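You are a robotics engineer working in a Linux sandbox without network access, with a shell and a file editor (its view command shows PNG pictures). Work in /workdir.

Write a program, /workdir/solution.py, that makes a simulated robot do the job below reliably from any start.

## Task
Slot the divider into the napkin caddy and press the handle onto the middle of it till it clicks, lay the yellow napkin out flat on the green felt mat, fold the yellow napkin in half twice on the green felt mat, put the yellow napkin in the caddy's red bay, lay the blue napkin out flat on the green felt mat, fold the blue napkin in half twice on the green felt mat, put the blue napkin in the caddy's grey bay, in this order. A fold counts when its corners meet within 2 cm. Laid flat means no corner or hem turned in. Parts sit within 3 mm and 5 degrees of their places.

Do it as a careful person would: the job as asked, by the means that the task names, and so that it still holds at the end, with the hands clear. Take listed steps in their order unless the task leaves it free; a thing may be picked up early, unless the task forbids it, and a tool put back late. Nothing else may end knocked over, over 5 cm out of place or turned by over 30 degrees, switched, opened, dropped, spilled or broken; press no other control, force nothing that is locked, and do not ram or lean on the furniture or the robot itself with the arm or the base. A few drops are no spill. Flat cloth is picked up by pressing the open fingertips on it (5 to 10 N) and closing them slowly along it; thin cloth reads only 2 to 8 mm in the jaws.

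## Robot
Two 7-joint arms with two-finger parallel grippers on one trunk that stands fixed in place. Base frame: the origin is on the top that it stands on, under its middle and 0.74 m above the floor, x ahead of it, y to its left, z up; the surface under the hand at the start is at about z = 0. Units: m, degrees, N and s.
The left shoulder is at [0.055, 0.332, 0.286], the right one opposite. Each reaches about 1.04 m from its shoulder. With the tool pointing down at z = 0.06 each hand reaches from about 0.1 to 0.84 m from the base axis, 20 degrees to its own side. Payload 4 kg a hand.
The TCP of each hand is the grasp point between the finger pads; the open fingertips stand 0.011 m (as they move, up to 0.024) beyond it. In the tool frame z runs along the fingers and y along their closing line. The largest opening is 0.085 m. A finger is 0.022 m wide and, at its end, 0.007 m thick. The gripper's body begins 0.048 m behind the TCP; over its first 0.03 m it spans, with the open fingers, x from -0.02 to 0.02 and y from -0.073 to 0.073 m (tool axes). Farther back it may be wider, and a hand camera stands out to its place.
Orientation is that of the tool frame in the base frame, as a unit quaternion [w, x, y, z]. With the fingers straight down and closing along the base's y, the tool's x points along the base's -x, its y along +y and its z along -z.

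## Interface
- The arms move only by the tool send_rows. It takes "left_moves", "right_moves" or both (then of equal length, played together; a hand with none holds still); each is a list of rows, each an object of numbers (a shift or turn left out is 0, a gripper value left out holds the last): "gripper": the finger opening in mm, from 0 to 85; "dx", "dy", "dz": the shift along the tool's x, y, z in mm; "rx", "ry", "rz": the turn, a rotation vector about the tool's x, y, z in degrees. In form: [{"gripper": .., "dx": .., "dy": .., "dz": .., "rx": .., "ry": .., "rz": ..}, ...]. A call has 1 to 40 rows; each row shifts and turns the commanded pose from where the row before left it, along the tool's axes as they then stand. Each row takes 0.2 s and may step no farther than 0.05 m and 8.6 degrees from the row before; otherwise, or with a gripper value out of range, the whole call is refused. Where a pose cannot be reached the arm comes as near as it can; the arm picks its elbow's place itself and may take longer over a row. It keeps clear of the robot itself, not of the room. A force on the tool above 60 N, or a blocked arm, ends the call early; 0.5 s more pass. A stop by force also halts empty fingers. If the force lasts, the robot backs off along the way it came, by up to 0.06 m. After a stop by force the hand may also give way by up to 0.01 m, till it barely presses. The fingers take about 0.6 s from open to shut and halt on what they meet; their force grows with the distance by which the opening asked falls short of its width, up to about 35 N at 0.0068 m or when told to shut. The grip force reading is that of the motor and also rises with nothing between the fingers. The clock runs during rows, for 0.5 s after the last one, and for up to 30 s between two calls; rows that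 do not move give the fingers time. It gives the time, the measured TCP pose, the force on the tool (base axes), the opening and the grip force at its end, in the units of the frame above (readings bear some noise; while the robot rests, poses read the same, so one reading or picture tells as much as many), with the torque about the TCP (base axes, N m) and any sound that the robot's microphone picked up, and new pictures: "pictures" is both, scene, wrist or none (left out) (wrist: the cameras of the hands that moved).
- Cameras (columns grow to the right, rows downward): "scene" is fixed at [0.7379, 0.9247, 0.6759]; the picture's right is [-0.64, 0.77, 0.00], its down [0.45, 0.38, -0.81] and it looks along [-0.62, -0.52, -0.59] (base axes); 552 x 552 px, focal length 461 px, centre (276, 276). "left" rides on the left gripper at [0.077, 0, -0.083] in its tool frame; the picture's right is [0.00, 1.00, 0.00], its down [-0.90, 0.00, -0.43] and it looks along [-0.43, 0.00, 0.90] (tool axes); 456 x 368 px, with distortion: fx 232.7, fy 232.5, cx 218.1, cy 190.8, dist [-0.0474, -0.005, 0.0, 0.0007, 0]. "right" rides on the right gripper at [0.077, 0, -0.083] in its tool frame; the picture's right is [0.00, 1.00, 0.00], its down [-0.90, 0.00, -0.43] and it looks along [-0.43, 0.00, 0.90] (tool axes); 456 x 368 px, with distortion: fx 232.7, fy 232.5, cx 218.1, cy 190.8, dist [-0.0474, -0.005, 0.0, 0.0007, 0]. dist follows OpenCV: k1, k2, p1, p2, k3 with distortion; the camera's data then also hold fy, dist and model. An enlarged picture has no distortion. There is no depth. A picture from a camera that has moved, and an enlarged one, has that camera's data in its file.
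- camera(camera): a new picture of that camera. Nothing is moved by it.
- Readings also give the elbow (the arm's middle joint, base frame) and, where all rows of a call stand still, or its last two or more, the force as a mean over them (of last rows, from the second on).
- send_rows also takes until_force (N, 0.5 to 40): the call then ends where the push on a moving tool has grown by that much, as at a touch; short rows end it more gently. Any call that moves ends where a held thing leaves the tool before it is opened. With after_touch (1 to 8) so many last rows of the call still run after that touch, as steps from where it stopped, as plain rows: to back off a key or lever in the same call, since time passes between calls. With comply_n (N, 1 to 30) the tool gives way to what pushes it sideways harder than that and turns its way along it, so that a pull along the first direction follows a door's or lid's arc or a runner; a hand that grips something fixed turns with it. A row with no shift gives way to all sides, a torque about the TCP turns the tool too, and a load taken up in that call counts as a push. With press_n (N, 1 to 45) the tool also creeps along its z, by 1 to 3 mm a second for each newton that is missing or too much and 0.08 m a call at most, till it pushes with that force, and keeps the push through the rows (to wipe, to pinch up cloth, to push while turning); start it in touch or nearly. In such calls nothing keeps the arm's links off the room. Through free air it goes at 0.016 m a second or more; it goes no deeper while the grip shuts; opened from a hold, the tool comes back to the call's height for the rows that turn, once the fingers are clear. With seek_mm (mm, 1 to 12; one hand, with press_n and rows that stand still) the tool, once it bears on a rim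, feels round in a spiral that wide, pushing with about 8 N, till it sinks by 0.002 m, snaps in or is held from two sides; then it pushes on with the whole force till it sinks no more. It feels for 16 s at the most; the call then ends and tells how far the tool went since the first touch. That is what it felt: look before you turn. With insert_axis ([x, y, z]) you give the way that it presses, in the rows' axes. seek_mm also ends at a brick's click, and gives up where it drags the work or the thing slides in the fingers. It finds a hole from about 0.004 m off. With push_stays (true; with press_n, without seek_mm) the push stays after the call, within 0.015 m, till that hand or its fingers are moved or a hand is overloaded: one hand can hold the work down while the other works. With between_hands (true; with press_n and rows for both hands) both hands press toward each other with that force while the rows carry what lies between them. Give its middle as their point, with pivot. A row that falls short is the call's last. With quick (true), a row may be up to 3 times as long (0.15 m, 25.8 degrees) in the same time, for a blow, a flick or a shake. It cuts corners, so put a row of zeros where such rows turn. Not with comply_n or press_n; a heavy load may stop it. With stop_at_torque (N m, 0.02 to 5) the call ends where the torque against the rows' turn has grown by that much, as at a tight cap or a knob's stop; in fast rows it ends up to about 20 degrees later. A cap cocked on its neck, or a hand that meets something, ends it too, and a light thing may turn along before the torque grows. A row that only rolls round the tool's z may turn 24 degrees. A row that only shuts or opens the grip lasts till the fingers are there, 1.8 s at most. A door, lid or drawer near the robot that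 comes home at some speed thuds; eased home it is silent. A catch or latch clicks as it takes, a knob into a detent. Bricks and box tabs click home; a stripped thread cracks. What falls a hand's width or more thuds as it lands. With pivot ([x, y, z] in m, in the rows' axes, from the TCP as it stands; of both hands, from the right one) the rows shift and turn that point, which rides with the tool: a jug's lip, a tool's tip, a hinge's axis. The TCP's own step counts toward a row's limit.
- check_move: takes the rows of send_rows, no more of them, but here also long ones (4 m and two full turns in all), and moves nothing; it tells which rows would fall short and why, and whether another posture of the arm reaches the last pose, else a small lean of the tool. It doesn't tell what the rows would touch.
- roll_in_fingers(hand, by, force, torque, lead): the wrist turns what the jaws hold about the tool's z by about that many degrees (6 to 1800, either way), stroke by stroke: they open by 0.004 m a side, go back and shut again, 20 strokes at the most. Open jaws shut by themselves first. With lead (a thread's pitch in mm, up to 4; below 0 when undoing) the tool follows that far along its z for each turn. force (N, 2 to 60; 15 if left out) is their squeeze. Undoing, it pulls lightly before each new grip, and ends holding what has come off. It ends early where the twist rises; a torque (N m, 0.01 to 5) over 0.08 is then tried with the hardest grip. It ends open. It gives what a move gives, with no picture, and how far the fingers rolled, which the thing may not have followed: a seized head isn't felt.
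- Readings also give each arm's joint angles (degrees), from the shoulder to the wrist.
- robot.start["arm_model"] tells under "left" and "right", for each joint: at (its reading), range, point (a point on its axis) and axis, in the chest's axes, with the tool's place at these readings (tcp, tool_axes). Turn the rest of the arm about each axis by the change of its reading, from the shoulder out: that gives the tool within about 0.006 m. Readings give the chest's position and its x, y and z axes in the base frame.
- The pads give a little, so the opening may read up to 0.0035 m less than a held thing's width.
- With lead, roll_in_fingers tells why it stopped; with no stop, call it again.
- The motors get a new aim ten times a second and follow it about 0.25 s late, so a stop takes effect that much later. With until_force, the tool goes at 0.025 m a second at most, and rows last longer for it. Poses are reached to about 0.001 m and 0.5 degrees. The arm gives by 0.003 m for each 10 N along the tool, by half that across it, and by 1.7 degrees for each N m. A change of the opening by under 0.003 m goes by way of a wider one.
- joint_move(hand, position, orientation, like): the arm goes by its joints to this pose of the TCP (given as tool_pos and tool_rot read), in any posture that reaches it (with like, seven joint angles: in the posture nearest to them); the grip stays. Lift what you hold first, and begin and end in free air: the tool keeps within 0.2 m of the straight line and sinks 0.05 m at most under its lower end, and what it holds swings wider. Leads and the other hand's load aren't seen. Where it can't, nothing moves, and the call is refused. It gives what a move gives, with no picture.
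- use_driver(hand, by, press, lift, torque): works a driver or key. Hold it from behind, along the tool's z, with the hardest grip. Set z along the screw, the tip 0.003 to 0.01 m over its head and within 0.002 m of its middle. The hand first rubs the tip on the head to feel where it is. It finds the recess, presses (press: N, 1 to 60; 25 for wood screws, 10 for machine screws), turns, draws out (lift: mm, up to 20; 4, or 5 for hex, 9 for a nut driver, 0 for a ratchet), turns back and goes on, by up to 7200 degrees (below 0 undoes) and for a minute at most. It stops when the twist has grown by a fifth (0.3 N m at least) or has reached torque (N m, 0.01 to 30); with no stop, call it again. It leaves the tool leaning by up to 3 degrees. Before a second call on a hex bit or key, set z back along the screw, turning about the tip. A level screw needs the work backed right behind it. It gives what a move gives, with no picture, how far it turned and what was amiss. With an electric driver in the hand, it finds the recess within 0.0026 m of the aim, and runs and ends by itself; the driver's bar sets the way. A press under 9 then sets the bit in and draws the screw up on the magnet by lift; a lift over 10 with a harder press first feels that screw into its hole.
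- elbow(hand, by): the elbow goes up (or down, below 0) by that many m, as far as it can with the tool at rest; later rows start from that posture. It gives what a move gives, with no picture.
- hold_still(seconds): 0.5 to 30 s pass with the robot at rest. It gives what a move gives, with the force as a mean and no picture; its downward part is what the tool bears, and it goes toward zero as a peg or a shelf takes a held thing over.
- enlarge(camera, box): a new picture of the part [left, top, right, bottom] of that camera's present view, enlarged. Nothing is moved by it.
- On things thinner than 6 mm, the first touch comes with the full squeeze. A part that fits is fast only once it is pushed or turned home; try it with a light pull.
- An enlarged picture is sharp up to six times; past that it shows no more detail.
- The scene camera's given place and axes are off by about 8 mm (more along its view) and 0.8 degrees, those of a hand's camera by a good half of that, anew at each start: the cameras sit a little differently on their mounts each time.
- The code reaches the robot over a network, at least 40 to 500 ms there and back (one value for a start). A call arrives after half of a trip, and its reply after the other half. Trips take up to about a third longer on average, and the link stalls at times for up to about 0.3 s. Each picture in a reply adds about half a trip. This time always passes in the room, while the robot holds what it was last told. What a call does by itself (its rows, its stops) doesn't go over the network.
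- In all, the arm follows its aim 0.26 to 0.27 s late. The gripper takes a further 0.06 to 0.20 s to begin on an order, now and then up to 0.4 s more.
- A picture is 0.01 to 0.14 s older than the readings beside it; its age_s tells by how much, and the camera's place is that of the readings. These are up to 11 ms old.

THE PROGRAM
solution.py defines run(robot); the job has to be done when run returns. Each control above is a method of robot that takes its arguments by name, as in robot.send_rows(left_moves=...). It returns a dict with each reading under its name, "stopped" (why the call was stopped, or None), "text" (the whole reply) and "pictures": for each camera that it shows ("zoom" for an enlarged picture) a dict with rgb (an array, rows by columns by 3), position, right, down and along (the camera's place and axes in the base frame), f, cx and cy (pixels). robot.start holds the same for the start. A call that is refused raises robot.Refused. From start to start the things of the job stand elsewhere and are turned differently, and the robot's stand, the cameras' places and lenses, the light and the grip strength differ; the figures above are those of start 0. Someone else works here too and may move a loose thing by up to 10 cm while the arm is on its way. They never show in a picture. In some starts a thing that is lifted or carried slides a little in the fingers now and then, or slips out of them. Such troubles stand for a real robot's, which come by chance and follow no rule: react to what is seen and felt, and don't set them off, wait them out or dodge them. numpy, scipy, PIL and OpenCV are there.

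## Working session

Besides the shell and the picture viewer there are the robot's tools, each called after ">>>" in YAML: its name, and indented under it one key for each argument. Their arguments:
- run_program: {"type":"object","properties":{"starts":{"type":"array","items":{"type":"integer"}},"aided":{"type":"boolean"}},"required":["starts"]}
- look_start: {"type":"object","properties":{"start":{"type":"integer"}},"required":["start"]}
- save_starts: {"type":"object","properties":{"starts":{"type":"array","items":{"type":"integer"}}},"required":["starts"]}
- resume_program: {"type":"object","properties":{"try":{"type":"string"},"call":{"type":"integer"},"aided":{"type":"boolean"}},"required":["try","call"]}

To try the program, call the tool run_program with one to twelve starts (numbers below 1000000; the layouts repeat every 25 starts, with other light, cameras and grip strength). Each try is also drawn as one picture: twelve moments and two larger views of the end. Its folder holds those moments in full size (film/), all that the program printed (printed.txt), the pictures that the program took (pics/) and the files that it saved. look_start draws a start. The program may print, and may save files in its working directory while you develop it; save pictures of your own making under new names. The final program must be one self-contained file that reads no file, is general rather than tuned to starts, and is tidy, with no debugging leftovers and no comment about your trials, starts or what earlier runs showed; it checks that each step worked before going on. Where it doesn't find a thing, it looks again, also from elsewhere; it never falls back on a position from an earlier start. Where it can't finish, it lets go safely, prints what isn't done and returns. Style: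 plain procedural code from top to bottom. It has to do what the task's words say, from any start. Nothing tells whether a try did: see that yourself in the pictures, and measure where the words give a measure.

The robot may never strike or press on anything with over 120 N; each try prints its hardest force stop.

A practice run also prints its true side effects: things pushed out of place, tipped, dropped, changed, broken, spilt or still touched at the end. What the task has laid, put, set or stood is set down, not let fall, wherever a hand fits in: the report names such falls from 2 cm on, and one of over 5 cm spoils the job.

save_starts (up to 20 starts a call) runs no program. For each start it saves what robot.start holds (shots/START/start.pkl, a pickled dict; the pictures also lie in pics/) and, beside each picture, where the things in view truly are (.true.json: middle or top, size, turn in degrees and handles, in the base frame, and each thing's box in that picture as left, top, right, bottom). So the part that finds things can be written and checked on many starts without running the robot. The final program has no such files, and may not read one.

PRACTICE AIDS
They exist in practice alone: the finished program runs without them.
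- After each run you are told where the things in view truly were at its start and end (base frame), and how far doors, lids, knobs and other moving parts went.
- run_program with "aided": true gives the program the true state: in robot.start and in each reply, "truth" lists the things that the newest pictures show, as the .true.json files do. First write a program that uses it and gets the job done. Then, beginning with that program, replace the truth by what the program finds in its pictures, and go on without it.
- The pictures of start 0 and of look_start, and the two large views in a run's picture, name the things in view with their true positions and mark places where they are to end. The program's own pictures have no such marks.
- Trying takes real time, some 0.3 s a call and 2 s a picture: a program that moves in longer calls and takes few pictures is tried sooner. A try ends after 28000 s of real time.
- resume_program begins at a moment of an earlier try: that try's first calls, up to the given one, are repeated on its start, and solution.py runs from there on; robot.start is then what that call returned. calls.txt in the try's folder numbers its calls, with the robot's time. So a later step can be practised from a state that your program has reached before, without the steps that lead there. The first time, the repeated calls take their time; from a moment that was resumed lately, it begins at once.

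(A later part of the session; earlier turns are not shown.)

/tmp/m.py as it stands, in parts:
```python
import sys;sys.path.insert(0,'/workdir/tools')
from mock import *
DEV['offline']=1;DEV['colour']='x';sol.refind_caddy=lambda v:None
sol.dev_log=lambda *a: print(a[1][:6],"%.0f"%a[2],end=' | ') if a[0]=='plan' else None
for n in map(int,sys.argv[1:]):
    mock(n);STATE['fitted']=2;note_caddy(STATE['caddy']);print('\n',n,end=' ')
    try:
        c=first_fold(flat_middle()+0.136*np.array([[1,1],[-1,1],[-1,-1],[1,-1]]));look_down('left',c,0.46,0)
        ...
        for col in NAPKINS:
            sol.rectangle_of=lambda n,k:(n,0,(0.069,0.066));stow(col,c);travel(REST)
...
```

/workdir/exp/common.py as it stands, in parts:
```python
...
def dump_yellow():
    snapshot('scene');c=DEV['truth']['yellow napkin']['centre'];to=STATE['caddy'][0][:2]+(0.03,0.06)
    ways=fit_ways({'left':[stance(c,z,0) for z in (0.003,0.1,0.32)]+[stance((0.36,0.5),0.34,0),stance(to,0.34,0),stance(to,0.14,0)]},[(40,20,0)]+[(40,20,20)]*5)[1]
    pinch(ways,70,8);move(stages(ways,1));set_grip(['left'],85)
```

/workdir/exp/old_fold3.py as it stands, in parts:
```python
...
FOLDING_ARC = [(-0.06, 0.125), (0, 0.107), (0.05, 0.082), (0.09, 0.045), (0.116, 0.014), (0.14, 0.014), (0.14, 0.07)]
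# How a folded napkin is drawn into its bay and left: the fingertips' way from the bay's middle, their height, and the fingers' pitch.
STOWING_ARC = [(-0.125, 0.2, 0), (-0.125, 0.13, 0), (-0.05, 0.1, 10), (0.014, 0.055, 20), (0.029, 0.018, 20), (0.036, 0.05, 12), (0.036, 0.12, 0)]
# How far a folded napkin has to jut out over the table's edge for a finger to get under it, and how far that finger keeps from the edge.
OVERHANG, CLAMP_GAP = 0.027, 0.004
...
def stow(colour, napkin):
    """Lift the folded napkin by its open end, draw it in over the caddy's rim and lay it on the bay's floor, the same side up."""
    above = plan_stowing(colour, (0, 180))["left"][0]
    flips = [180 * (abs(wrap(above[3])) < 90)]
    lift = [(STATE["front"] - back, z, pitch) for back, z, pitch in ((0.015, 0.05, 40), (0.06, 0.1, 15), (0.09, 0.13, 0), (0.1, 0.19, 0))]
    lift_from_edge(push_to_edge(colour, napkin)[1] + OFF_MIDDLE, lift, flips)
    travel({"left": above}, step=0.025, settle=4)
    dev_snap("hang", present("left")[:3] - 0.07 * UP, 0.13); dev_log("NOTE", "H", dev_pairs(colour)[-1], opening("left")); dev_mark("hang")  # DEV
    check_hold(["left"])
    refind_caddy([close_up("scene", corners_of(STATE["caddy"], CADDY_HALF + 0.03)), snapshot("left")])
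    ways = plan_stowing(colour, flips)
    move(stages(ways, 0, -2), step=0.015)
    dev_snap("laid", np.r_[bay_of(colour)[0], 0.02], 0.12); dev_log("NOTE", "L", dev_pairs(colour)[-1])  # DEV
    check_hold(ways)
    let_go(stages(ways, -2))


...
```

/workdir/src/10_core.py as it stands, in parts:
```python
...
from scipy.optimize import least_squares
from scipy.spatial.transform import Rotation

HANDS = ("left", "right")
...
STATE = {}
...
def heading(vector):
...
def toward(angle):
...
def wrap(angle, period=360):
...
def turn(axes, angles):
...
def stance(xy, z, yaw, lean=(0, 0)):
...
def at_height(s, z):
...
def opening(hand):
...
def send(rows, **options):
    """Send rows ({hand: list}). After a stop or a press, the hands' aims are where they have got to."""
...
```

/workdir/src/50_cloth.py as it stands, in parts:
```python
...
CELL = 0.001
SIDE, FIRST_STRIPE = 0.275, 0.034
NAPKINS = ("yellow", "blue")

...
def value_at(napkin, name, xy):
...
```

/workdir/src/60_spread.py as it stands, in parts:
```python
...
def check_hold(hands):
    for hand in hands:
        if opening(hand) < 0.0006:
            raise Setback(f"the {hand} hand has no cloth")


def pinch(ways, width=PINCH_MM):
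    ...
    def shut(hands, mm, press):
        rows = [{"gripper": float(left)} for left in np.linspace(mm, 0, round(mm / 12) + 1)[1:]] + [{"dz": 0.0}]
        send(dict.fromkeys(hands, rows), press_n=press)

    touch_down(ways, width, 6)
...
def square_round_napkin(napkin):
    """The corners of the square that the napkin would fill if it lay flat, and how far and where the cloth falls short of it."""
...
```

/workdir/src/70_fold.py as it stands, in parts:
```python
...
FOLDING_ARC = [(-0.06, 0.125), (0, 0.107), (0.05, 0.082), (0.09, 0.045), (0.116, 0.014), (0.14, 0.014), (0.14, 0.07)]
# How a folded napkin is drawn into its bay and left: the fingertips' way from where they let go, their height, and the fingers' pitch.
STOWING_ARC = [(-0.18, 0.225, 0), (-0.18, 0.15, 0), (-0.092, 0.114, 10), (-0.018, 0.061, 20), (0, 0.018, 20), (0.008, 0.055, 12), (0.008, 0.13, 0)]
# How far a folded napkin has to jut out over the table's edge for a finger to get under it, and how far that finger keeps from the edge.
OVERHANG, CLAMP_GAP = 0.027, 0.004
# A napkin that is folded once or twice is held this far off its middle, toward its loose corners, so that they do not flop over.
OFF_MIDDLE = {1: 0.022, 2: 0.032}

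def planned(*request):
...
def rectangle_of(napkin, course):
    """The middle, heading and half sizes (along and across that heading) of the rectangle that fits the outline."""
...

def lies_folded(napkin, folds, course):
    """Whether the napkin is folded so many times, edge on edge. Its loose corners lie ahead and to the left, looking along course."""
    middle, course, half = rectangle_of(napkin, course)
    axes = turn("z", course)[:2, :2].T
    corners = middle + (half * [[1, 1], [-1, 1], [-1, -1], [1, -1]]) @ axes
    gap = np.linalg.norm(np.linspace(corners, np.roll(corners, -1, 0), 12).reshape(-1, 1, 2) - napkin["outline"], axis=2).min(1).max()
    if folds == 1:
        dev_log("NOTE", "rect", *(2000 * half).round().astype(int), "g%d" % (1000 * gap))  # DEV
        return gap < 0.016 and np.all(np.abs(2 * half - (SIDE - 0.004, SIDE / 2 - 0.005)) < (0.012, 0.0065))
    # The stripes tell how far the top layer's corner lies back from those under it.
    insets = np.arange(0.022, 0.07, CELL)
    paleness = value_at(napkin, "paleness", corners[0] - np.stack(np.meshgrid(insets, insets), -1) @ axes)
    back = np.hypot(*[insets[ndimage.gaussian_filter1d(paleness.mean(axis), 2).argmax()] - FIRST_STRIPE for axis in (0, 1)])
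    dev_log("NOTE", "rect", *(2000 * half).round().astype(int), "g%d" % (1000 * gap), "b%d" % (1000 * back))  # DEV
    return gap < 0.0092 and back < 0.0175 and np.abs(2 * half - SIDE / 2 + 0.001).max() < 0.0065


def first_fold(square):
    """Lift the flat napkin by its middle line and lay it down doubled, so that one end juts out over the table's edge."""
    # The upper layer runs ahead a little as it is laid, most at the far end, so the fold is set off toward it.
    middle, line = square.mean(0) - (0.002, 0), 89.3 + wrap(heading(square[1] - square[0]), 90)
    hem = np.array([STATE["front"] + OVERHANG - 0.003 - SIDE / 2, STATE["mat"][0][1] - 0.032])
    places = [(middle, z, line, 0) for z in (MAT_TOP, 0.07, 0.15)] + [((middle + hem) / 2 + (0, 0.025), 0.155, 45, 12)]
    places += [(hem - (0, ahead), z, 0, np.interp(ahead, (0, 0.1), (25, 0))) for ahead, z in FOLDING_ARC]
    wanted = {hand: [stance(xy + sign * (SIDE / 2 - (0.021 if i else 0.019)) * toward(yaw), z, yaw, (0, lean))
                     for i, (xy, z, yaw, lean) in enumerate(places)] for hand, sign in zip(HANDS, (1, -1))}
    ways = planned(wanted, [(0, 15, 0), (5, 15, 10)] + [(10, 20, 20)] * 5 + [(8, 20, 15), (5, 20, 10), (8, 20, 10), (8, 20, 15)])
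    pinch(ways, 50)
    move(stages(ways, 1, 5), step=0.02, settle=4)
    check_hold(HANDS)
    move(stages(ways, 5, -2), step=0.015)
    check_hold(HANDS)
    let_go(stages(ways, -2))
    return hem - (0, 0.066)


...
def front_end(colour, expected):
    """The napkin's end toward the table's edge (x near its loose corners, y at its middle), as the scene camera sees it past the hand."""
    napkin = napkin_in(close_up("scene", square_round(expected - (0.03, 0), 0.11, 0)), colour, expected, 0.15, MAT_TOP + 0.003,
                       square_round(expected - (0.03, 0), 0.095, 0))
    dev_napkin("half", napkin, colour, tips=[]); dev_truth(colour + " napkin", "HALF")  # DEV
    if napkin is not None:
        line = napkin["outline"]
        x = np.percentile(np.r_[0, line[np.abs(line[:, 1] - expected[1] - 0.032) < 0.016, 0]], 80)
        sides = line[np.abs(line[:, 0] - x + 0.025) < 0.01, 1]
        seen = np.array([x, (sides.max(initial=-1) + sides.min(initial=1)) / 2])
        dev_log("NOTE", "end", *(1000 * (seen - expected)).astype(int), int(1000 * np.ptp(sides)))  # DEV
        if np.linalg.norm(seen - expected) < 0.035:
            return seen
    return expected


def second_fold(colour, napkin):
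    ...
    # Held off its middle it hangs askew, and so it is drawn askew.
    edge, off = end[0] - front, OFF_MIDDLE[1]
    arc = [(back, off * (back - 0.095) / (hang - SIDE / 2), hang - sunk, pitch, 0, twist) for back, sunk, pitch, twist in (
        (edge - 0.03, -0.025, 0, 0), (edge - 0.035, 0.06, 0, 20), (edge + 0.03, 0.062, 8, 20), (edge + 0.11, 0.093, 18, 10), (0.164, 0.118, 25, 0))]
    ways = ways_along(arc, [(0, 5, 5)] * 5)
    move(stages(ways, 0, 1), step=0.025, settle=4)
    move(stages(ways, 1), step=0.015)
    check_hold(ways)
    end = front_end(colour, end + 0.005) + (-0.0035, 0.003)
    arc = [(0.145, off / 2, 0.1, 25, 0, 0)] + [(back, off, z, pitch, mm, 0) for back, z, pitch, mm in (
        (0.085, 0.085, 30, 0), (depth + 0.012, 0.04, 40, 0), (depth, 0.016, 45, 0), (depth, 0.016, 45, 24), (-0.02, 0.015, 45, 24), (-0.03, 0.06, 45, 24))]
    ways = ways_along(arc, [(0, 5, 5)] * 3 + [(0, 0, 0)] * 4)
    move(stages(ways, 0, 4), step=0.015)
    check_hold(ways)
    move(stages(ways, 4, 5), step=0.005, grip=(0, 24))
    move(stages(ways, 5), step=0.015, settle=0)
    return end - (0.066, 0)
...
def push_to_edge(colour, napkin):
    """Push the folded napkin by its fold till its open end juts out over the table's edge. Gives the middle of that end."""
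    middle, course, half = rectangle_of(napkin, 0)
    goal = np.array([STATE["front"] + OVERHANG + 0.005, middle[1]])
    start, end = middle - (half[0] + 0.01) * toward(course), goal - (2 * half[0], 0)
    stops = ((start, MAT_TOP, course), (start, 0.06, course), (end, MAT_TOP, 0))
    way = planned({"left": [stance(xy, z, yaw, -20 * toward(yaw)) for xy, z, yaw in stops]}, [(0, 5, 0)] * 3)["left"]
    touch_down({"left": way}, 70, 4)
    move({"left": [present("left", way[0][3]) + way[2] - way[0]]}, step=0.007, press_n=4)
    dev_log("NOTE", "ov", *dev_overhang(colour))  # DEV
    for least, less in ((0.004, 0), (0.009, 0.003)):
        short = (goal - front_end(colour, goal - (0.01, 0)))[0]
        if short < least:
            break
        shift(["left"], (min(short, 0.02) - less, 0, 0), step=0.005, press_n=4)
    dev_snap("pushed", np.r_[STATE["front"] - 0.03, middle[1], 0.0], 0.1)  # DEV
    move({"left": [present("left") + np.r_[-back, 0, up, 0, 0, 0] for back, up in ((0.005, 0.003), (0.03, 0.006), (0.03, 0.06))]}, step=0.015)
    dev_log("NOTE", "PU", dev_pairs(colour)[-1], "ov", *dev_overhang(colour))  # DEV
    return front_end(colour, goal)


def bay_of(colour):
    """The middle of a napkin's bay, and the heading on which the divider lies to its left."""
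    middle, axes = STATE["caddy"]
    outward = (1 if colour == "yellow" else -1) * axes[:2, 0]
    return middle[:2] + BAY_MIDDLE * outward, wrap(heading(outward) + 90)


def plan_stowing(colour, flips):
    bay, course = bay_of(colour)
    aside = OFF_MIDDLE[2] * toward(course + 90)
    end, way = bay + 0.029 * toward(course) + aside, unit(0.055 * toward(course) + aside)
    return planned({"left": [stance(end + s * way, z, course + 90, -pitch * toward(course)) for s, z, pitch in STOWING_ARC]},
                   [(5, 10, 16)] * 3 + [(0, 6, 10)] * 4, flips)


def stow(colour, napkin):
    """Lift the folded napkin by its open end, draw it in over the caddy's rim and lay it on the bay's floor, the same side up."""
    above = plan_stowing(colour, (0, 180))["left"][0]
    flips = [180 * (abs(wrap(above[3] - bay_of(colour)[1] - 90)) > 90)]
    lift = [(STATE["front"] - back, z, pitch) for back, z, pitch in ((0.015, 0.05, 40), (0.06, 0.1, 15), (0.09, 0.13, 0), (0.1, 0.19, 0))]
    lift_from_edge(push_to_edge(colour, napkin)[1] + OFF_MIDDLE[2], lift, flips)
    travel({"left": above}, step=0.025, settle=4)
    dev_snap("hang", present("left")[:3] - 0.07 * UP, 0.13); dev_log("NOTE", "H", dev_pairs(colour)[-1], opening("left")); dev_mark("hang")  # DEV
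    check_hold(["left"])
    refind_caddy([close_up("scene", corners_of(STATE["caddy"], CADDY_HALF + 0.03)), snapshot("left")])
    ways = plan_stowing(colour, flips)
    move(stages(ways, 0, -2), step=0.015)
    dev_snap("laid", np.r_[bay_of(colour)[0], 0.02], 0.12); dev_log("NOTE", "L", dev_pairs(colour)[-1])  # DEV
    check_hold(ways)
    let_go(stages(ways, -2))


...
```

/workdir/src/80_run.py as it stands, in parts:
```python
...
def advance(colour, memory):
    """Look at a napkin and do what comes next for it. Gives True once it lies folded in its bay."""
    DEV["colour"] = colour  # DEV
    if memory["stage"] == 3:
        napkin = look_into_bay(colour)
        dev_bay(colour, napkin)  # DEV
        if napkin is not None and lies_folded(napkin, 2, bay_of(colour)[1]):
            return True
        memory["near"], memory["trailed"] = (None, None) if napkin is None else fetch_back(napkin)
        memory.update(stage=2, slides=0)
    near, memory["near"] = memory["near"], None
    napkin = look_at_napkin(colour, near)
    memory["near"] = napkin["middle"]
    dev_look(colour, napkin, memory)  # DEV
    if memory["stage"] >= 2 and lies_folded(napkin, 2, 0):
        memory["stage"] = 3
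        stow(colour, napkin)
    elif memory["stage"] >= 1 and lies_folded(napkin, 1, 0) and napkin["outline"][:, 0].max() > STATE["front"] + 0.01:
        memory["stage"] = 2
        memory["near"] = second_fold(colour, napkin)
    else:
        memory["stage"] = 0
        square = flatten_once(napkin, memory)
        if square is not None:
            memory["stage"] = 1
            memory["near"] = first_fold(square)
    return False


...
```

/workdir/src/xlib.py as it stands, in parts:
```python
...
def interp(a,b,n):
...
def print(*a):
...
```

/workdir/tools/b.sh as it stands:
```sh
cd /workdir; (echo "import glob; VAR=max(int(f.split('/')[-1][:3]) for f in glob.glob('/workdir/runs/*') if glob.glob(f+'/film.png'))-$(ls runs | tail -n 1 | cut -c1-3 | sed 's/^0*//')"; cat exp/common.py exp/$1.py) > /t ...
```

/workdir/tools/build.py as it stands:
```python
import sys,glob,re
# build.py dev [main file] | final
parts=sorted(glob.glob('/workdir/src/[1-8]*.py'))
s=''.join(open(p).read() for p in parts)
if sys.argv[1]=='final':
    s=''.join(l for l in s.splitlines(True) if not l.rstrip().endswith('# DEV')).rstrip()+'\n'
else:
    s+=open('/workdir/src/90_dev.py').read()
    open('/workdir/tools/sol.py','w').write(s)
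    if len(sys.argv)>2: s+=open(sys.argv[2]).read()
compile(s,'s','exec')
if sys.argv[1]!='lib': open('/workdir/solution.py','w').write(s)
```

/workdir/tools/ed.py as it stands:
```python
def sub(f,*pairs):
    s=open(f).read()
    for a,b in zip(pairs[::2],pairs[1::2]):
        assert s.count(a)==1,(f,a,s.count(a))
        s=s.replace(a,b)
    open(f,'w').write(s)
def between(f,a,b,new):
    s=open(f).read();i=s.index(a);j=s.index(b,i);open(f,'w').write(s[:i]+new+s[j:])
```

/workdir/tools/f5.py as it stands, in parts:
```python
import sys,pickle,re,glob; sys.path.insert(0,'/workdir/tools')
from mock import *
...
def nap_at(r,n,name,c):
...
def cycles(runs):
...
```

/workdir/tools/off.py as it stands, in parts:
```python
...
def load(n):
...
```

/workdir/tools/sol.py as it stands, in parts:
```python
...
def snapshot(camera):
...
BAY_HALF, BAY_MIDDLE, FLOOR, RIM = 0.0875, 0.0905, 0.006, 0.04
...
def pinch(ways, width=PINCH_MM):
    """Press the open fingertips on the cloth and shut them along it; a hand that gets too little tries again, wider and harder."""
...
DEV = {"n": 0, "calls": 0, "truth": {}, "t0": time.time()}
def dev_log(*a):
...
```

```bash
cd /workdir && cp src/70_fold.py exp/old_fold4.py && cat > /tmp/e1.py <<'E'
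import sys; sys.path.insert(0,'/workdir/tools')
from ed import *
f='/workdir/src/70_fold.py'
between(f,'# How a folded napkin is drawn into its bay','# How far a folded napkin has to jut','''# How a folded napkin is drawn into its bay and left: the fingertips' way from the bay's middle, their height, and the fingers' pitch.
STOWING_ARC = [(-0.125, 0.21, 0), (-0.125, 0.136, 0), (-0.05, 0.104, 10), (0.014, 0.057, 20), (0.029, 0.018, 20), (0.036, 0.05, 12), (0.036, 0.12, 0)]
''')
between(f,'def lies_folded','    hem = np.array','''def stripe_shift(napkin, square):
    """How far the flat napkin's stripes are off its middle, along x and y."""
    steps = np.arange(-0.125, 0.1251, CELL)
    axes = turn("z", wrap(heading(square[1] - square[0]), 90))[:2, :2].T
    paleness = value_at(napkin, "paleness", square.mean(0) + np.stack(np.meshgrid(steps, steps), -1) @ axes)
    return STRIPES_OFF * np.sign([paleness.mean(axis) @ np.sin(2 * np.pi * steps / STRIPE_PITCH) for axis in (0, 1)])


def spread_at(napkin, corner, axes, first):
    """How far apart the layers lie at a loose corner: those that stick out show in the outline, the top one by its first stripes."""
    line, insets = (napkin["outline"] - corner) @ axes.T, np.arange(0.022, 0.07, CELL)
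    strip = np.stack(np.meshgrid(insets, np.arange(0.012, 0.034, CELL)), -1)
    top = first - [insets[ndimage.gaussian_filter1d(value_at(napkin, "paleness", corner - cells @ axes).mean(0), 2).argmax()]
                   for cells in (strip, strip[..., ::-1])]
    DEV["top"] = top, line[np.argmax(line @ (1, 0.4))], line[np.argmax(line @ (0.4, 1))]  # DEV
    return pdist([top, line[np.argmax(line @ (1, 0.4))], line[np.argmax(line @ (0.4, 1))]]).max()


def lies_folded(napkin, folds, course):
    """Whether the napkin is folded so many times, edge on edge. Its loose corners lie to the left, looking along course."""
    middle, course, half = rectangle_of(napkin, course)
    axes = turn("z", course)[:2, :2].T
    corners = middle + (half * [[1, 1], [-1, 1], [-1, -1], [1, -1]]) @ axes
    gap = np.linalg.norm(np.linspace(corners, np.roll(corners, -1, 0), 12).reshape(-1, 1, 2) - napkin["outline"], axis=2).min(1).max()
    spreads = [spread_at(napkin, corner, axes * [[end], [1]], FIRST_STRIPE + STATE["stripes"][::-1] * (-end, 1))
               for corner, end in zip(corners, (1, -1))]
    dev_log("NOTE", "rect", *(2000 * half).round().astype(int), "g%d" % (1000 * gap), *["s%d" % (1000 * s) for s in spreads[:3 - folds]])  # DEV
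    if folds == 1:
        return gap < 0.016 and max(spreads) < 0.018 and np.all(np.abs(2 * half - (SIDE - 0.004, SIDE / 2 - 0.005)) < (0.012, 0.0065))
    return gap < 0.011 and spreads[0] < 0.018 and np.abs(2 * half - SIDE / 2 + 0.001).max() < 0.0075


def first_fold(square):
    """Lift the flat napkin by its middle line and lay it down doubled, so that one end juts out over the table's edge."""
    # The upper layer runs ahead a little as it is laid, so the fold is set off toward it.
    # The weave also makes it run to one side, and the stripes tell which way round the weave lies.
    middle, line = square.mean(0) - (0.002, 0), wrap(heading(square[1] - square[0]), 90) + (91.5 if STATE["stripes"].prod() > 0 else 87)
''')
between(f,'def bay_of','def stow(','''def bay_of(colour):
    """The middle of a napkin's bay, and the heading along the divider that leads away from the robot."""
    middle, axes = STATE["caddy"]
    return middle[:2] + (1 if colour == "yellow" else -1) * BAY_MIDDLE * axes[:2, 0], heading(axes[:, 1]) % 180


def plan_stowing(colour, flips):
    """Held off its middle the napkin hangs askew, and so it is drawn askew."""
    bay, course = bay_of(colour)
    wanted = [stance(bay + s * toward(course) + np.interp(s, (-0.125, 0.029), (-0.002, OFF_MIDDLE[2])) * toward(course + 90),
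                     z, course + 90, -pitch * toward(course)) for s, z, pitch in STOWING_ARC]
    return planned({"left": wanted}, [(5, 10, 16)] * 3 + [(0, 6, 10)] * 4, flips)


''')
sub(f,'{1: 0.022, 2: 0.032}','{1: 0.01, 2: 0.016}',
'flips = [180 * (abs(wrap(above[3] - bay_of(colour)[1] - 90)) > 90)]','flips = [180 * (abs(wrap(above[3])) < 90)]',
'''        if np.linalg.norm(seen - expected) < 0.035:
            return seen
''','''        return np.where(np.abs(seen - expected) < (0.06, 0.025), seen, expected)
''',
'(min(short, 0.02) - less, 0, 0)','((short if short > 0.035 else min(short, 0.02)) - less, 0, 0)',
'+ (-0.0035, 0.003)','+ (-0.003, 0.001)',
'''sign in zip(HANDS, (1, -1))}
    ways = planned(wanted, [(0, 15, 0), (5''','''sign in zip(HANDS, (1, -1))}
    wanted["left"][-3:-1] = [at_height(s, 0.008) for s in wanted["left"][-3:-1]]
    ways = planned(wanted, [(0, 15, 0), (5''')
sub('/workdir/src/50_cloth.py','SIDE, FIRST_STRIPE = 0.275, 0.034\n','''SIDE = 0.275
# The pale stripes: their pitch, how far they are off the napkin's middle, and the mean distance of the first from the hem.
STRIPE_PITCH, STRIPES_OFF, FIRST_STRIPE = 0.05, 0.0028, 0.038
''')
sub('/workdir/src/10_core.py','from scipy.spatial.transform','from scipy.spatial.distance import pdist\nfrom scipy.spatial.transform')
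sub('/workdir/src/80_run.py','''            memory["stage"] = 1
''','''            memory["stage"], STATE["stripes"] = 1, stripe_shift(napkin, square)
''')
sub('/workdir/src/60_spread.py','if opening(hand) < 0.0006:','if not 0.0006 < opening(hand) < 0.02:',
'''        send(dict.fromkeys(hands, rows), press_n=press)
''','''        if send(dict.fromkeys(hands, rows), press_n=press):
            send(dict.fromkeys(hands, rows[-2:]), press_n=press)
''')
E
python3 /tmp/e1.py; python3 tools/build.py lib; grep -h "pinch>shut" runs/09*/calls.log runs/08*/calls.log | grep -o " w[0-9.]*" | tr -d ' w' | sort -n | tail -n 12 | tr '\n' ' '
cat > /tmp/v9.py <<'E'
import sys; sys.path.insert(0,'/workdir/tools')
from f5 import *
rows=[]
for c in cycles(sys.argv[1:]):
    if 'F1' not in c: continue
    nap=nap_at(c['r'],c['flat'][0],c['name'],c['flat'][1]);st=stripe_shift(nap,square_round_napkin(nap)[0])
    n,f=c['F1']
    try: nap=nap_at(c['r'],n,c['name'],f-[0,66,0]);middle,course,half=rectangle_of(nap,0)
    except Exception: continue
    axes=turn('z',course)[:2,:2].T;o=[]
    for e in (1,-1):
        s=spread_at(nap,middle+half*[e,1]@axes,axes*[[e],[1]],FIRST_STRIPE+st[::-1]*(-e,1));t,A,B=DEV['top'];o+=[*(1000*t*[e,1]),1000*s]
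    mx=lambda k:max(np.linalg.norm(a-b) for a in c[k][1] for b in c[k][1]) if k in c else 0
    d=c['BAY'][1]-c['BAY'][1][2] if 'BAY' in c else np.zeros((4,3))
    rows.append((mx('BAY'),'%s %s L%3d,%3d R%3d,%3d |L%3d,%3d s%2d R%3d,%3d s%2d|%d %d|F2 %d BAY %d R0 %d,%d'%(c['id'],c['cls'],*(f[0]-f[1])[:2],*(f[3]-f[2])[:2],*o,*(2000*half),mx('F2'),mx('BAY'),d[3,1],-d[3,0])))
for r in sorted(rows): 
    if r[0]: print(r[1])
E
time python3 /tmp/v9.py 074 075 086 087 093
```

```text
9.5 10.0 10.5 10.7 11.5 12.1 12.5 12.6 12.9 19.8 22.3 28.6 969y e L  3,  5 R  5,  0 |L  4,  0 s 3 R  1, -1 s 3|272 135|F2 6 BAY 7 R0 -4,0
978y o L  3,  6 R  0,  0 |L  2,  0 s 4 R  1,  0 s 2|273 131|F2 9 BAY 8 R0 -3,1
1000y e L -1, 11 R  1,  3 |L  2, -1 s 4 R  1,  1 s 3|271 129|F2 13 BAY 12 R0 -1,5
902y e L  5,  3 R  8,  0 |L  3, -1 s 7 R  3,  0 s 6|275 132|F2 18 BAY 12 R0 -12,3
940y o L -1,  7 R  0, -2 |L  5, -2 s 7 R  2,  0 s 4|272 133|F2 9 BAY 12 R0 -10,2
924y e L  3,  8 R  4,  1 |L  1,  0 s 3 R  2, -3 s 5|277 136|F2 13 BAY 13 R0 -6,2
964y e L  5,  4 R 10,  5 |L  5,  0 s10 R  5,  0 s11|273 131|F2 10 BAY 13 R0 -12,6
962y e L  1,  8 R  7, -1 |L  5,  0 s 7 R  2,  0 s 6|272 134|F2 13 BAY 13 R0 -5,-1
992y o L -8,  9 R  1,  2 |L  4, -1 s24 R  2,  0 s 2|270 129|F2 14 BAY 13 R0 -1,0
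980y e L -2, 11 R  1, -3 |L  1,  1 s 6 R  1,  0 s 1|273 132|F2 16 BAY 13 R0 -2,-2
944y o L -2, 15 R -6, -1 |L  0,  0 s 4 R -1, -1 s 5|272 138|F2 15 BAY 13 R0 -2,3
983y e L 14,  2 R 11, -2 |L  7, -1 s 7 R  4, -1 s 5|272 130|F2 8 BAY 14 R0 -7,1
991y e L -3,  2 R  3,  2 |L  7,  0 s 9 R  1,  0 s 2|268 131|F2 11 BAY 14 R0 -4,4
973y o L  5,  4 R  0, -1 |L  3,  0 s 4 R  0, -3 s 5|271 131|F2 9 BAY 14 R0 0,1
905y e L  3,  8 R  8,  1 |L  3,  0 s 8 R  5,  0 s 6|276 132|F2 12 BAY 15 R0 -15,0
903y o L  3,  3 R  5, -2 |L  7, -1 s 6 R  1, -1 s 2|270 134|F2 12 BAY 15 R0 -9,5
984y o L-10, 11 R-14,-16 |L -3,  1 s13 R -1,-16 s24|277 134|F2 19 BAY 16 R0 1,-3
995y e L 10,  2 R  6, -4 |L  7, -1 s20 R  2,  0 s 4|266 130|F2 15 BAY 16 R0 -7,3
974y o L  1,  7 R -4,  0 |L  0,  0 s 5 R  0, -1 s 4|274 137|F2 9 BAY 18 R0 -6,-14
970y e L 19,  7 R 10,  8 |L 13,  0 s23 R  7,  0 s14|270 130|F2 17 BAY 19 R0 -16,11
990y o L  0,  8 R -5, -2 |L  4, -2 s 6 R  1, -2 s 4|271 134|F2 6 BAY 19 R0 -1,-1
900y e L  4,  9 R  8,  1 |L  6,  0 s 6 R  3,  0 s 5|271 134|F2 18 BAY 19 R0 -17,9
965y o L  1,  7 R -2,  5 |L  4, -2 s 6 R  2, -1 s 2|272 132|F2 16 BAY 19 R0 -8,9
975y e L 20,  2 R  6,  1 |L  3,  0 s 4 R  4,  0 s 5|275 130|F2 16 BAY 20 R0 -20,2
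966y o L  5, 13 R -3, -2 |L  0,  0 s 2 R  0, -2 s 5|273 136|F2 19 BAY 20 R0 -2,1
932y e L  9,  1 R  6,  1 |L  7, -1 s14 R  3, -1 s 8|271 131|F2 11 BAY 20 R0 -19,8
929y e L  8,  0 R 12,  2 |L 11,  0 s23 R  5,  0 s 8|269 131|F2 15 BAY 20 R0 -17,10
987y e L 10,  7 R  9, -1 |L  6,  0 s 5 R  5,  0 s 5|274 133|F2 11 BAY 21 R0 21,-4
988y o L -6,  5 R-13,-14 |L  0,  0 s 9 R -3,-16 s21|270 133|F2 18 BAY 21 R0 2,-1
945y e L 18,  3 R  9,  0 |L  7, -2 s 8 R  5,  0 s 6|273 130|F2 17 BAY 22 R0 -19,6
1001y e L 10,  2 R  6,  2 |L  7,  0 s 8 R  4, -1 s 7|272 131|F2 13 BAY 22 R0 18,-5
938y o L  6, 13 R -4,  3 |L  6, -2 s11 R  1,  0 s 1|270 127|F2 15 BAY 22 R0 -5,-14
967y o L -1,  5 R -6,  0 |L  2, -1 s 6 R -2, -1 s 3|271 132|F2 8 BAY 24 R0 -16,3
921y e L  8,  0 R 10,  4 |L  6, -1 s 8 R  4,  0 s12|272 131|F2 27 BAY 26 R0 -23,14
994y o L -8, 18 R-12,  1 |L -1,  0 s22 R  0, -1 s 4|275 137|F2 24 BAY 27 R0 4,6
911y o L  1, 12 R  2,  2 |L  4,  0 s 4 R  4, -2 s 5|273 138|F2 25 BAY 27 R0 -18,15
989y e L 17,  9 R  5,  1 |L  3, -1 s 6 R  0,  0 s 3|273 131|F2 16 BAY 30 R0 -10,-12
982y e L  2, -1 R  5,  3 |L  4, -2 s14 R  2, -2 s 4|273 135|F2 36 BAY 33 R0 -13,9
993y o L-16,  5 R -9,-27 |L -8,  0 s11 R  9,-29 s26|279 132|F2 32 BAY 35 R0 0,-17
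908y o L -1, 13 R -3,  1 |L  5, -1 s20 R  0,  0 s 3|269 128|F2 27 BAY 38 R0 -22,32
942y o L -7,  8 R -7, -5 |L -1,  0 s15 R  0, -4 s10|276 133|F2 12 BAY 149 R0 -141,-22
real	0m17.491s
user	0m16.657s
sys	0m1.329s
```

```bash
cd /workdir && cat > /tmp/e1.py <<'E'
import sys; sys.path.insert(0,'/workdir/tools')
from ed import *
f='/workdir/src/70_fold.py'
between(f,'    spreads = [spread_at','def first_fold','''    end = (-1) ** folds
    spread = spread_at(napkin, corners[folds % 2], axes * [[end], [1]], FIRST_STRIPE + STATE["stripes"][::-1] * (-end, 1))
    dev_log("NOTE", "rect", *(2000 * half).round().astype(int), "g%d" % (1000 * gap), "s%d" % (1000 * spread))  # DEV
    if folds == 1:
        return gap < 0.016 and spread < 0.018 and np.all(np.abs(2 * half - (SIDE - 0.004, SIDE / 2 - 0.005)) < (0.012, 0.0065))
    return gap < 0.011 and spread < 0.018 and np.abs(2 * half - SIDE / 2 + 0.001).max() < 0.0075


''')
between('/workdir/exp/common.py',"    snapshot('scene');c=DEV['truth']['yellow","    ways=fit","""    snapshot('scene');c=DEV['truth']['yellow napkin']['centre'];to=1.2*bay_of('yellow')[0]-0.2*bay_of('blue')[0]
""")
sub('/workdir/exp/common.py','pinch(ways,70,8)','pinch(ways,70)')
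E
python3 /tmp/e1.py; python3 - <<'E'
import json,glob
for n in range(25):
    f=glob.glob('/workdir/shots/%d/pics/*scene*.true.json'%n)
    if not f: continue
    T=json.load(open(f[0]));T=T if isinstance(T,list) else T.get('things',T)
    print(n,[(t['name'][:4],[round(x,2) for x in t['centre'][:2]]) for t in T if 'napkin' in t['name']],end=' ')
E
```

```text
0 [('napk', [0.17, 0.67]), ('yell', [0.37, 0.11]), ('blue', [0.11, 0.09])] 1 [('napk', [0.13, 0.66]), ('yell', [0.4, 0.15]), ('blue', [0.13, 0.07])] 2 [('napk', [0.24, 0.66]), ('yell', [0.36, 0.13]), ('blue', [0.11, 0.11])] 3 [('napk', [0.22, 0.72]), ('yell', [0.38, 0.18]), ('blue', [0.11, 0.12])] 4 [('napk', [0.16, 0.68]), ('yell', [0.39, 0.1]), ('blue', [0.15, 0.08])] 5 [('napk', [0.21, 0.72]), ('yell', [0.33, 0.15]), ('blue', [0.07, 0.12])] 6 [('napk', [0.23, 0.68]), ('yell', [0.37, 0.17]), ('blue', [0.13, 0.09])] 7 [('napk', [0.26, 0.66]), ('yell', [0.37, 0.17]), ('blue', [0.12, 0.1])] 8 [('napk', [0.25, 0.67]), ('yell', [0.35, 0.11]), ('blue', [0.13, 0.09])] 9 [('napk', [0.14, 0.73]), ('yell', [0.33, 0.2]), ('blue', [0.08, 0.12])] 10 [('napk', [0.1, 0.7]), ('yell', [0.37, 0.17]), ('blue', [0.05, 0.14])] 11 [('napk', [0.17, 0.72]), ('yell', [0.33, 0.18]), ('blue', [0.05, 0.14])] 12 [('napk', [0.12, 0.73]), ('yell', [0.32, 0.16]), ('blue', [0.04, 0.13])] 13 [('napk', [0.21, 0.68]), ('yell', [0.36, 0.1]), ('blue', [0.13, 0.11])] 14 [('napk', [0.24, 0.68]), ('yell', [0.38, 0.14]), ('blue', [0.14, 0.05])] 15 [('napk', [0.23, 0.67]), ('yell', [0.36, 0.08]), ('blue', [0.13, 0.09])] 16 [('napk', [0.21, 0.73]), ('yell', [0.35, 0.19]), ('blue', [0.05, 0.13])] 17 [('napk', [0.26, 0.67]), ('yell', [0.4, 0.11]), ('blue', [0.12, 0.07])] 18 [('napk', [0.22, 0.71]), ('yell', [0.39, 0.14]), ('blue', [0.15, 0.12])] 19 [('napk',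 [0.18, 0.72]), ('yell', [0.33, 0.14]), ('blue', [0.05, 0.13])] 20 [('napk', [0.25, 0.68]), ('yell', [0.39, 0.08]), ('blue', [0.12, 0.09])] 21 [('napk', [0.24, 0.72]), ('yell', [0.39, 0.22]), ('blue', [0.15, 0.11])] 22 [('napk', [0.17, 0.72]), ('yell', [0.32, 0.19]), ('blue', [0.1, 0.1])] 23 [('napk', [0.18, 0.73]), ('yell', [0.33, 0.23]), ('blue', [0.07, 0.15])] 24 [('napk', [0.18, 0.72]), ('yell', [0.35, 0.14]), ('blue', [0.11, 0.12])] 
```

```bash
cd /workdir && sed "s/bay_of('blue')/bay_of('yellow')/; s/^        for colour in NAPKINS.*/        attempt(dump_yellow);fold_and_stow('blue')/" exp/r2.py > exp/r3.py && python3 tools/build.py lib && sed -i "s/    mock(n);/    mock(n);STATE['stripes']=np.array([1,n%2-.5]);/" /tmp/m.py && python3 /tmp/m.py 0 5 10 12; bash tools/b.sh r3
```

```text
 0 first_ 3 | lift_f 0 | ways_a 0 | ways_a 0 | plan_s 3 | push_t 0 | lift_f 0 | plan_s 3 | plan_s 0 | push_t 0 | lift_f 0 | plan_s 0 | 
 5 first_ 9 | lift_f 0 | ways_a 0 | ways_a 0 | plan_s 0 | push_t 0 | lift_f 2 | plan_s 0 | plan_s 1 | push_t 0 | lift_f 2 | plan_s 1 | 
 10 first_ 8 | lift_f 0 | ways_a 0 | ways_a 0 | plan_s 1 | push_t 0 | lift_f 2 | plan_s 1 | plan_s 1 | push_t 0 | lift_f 2 | plan_s 1 | 
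 12 first_ 9 | lift_f 0 | ways_a 0 | ways_a 0 | plan_s 1 | push_t 0 | lift_f 2 | plan_s 1 | plan_s 0 | push_t 0 | lift_f 2 | plan_s 0 | 06:24:44
```

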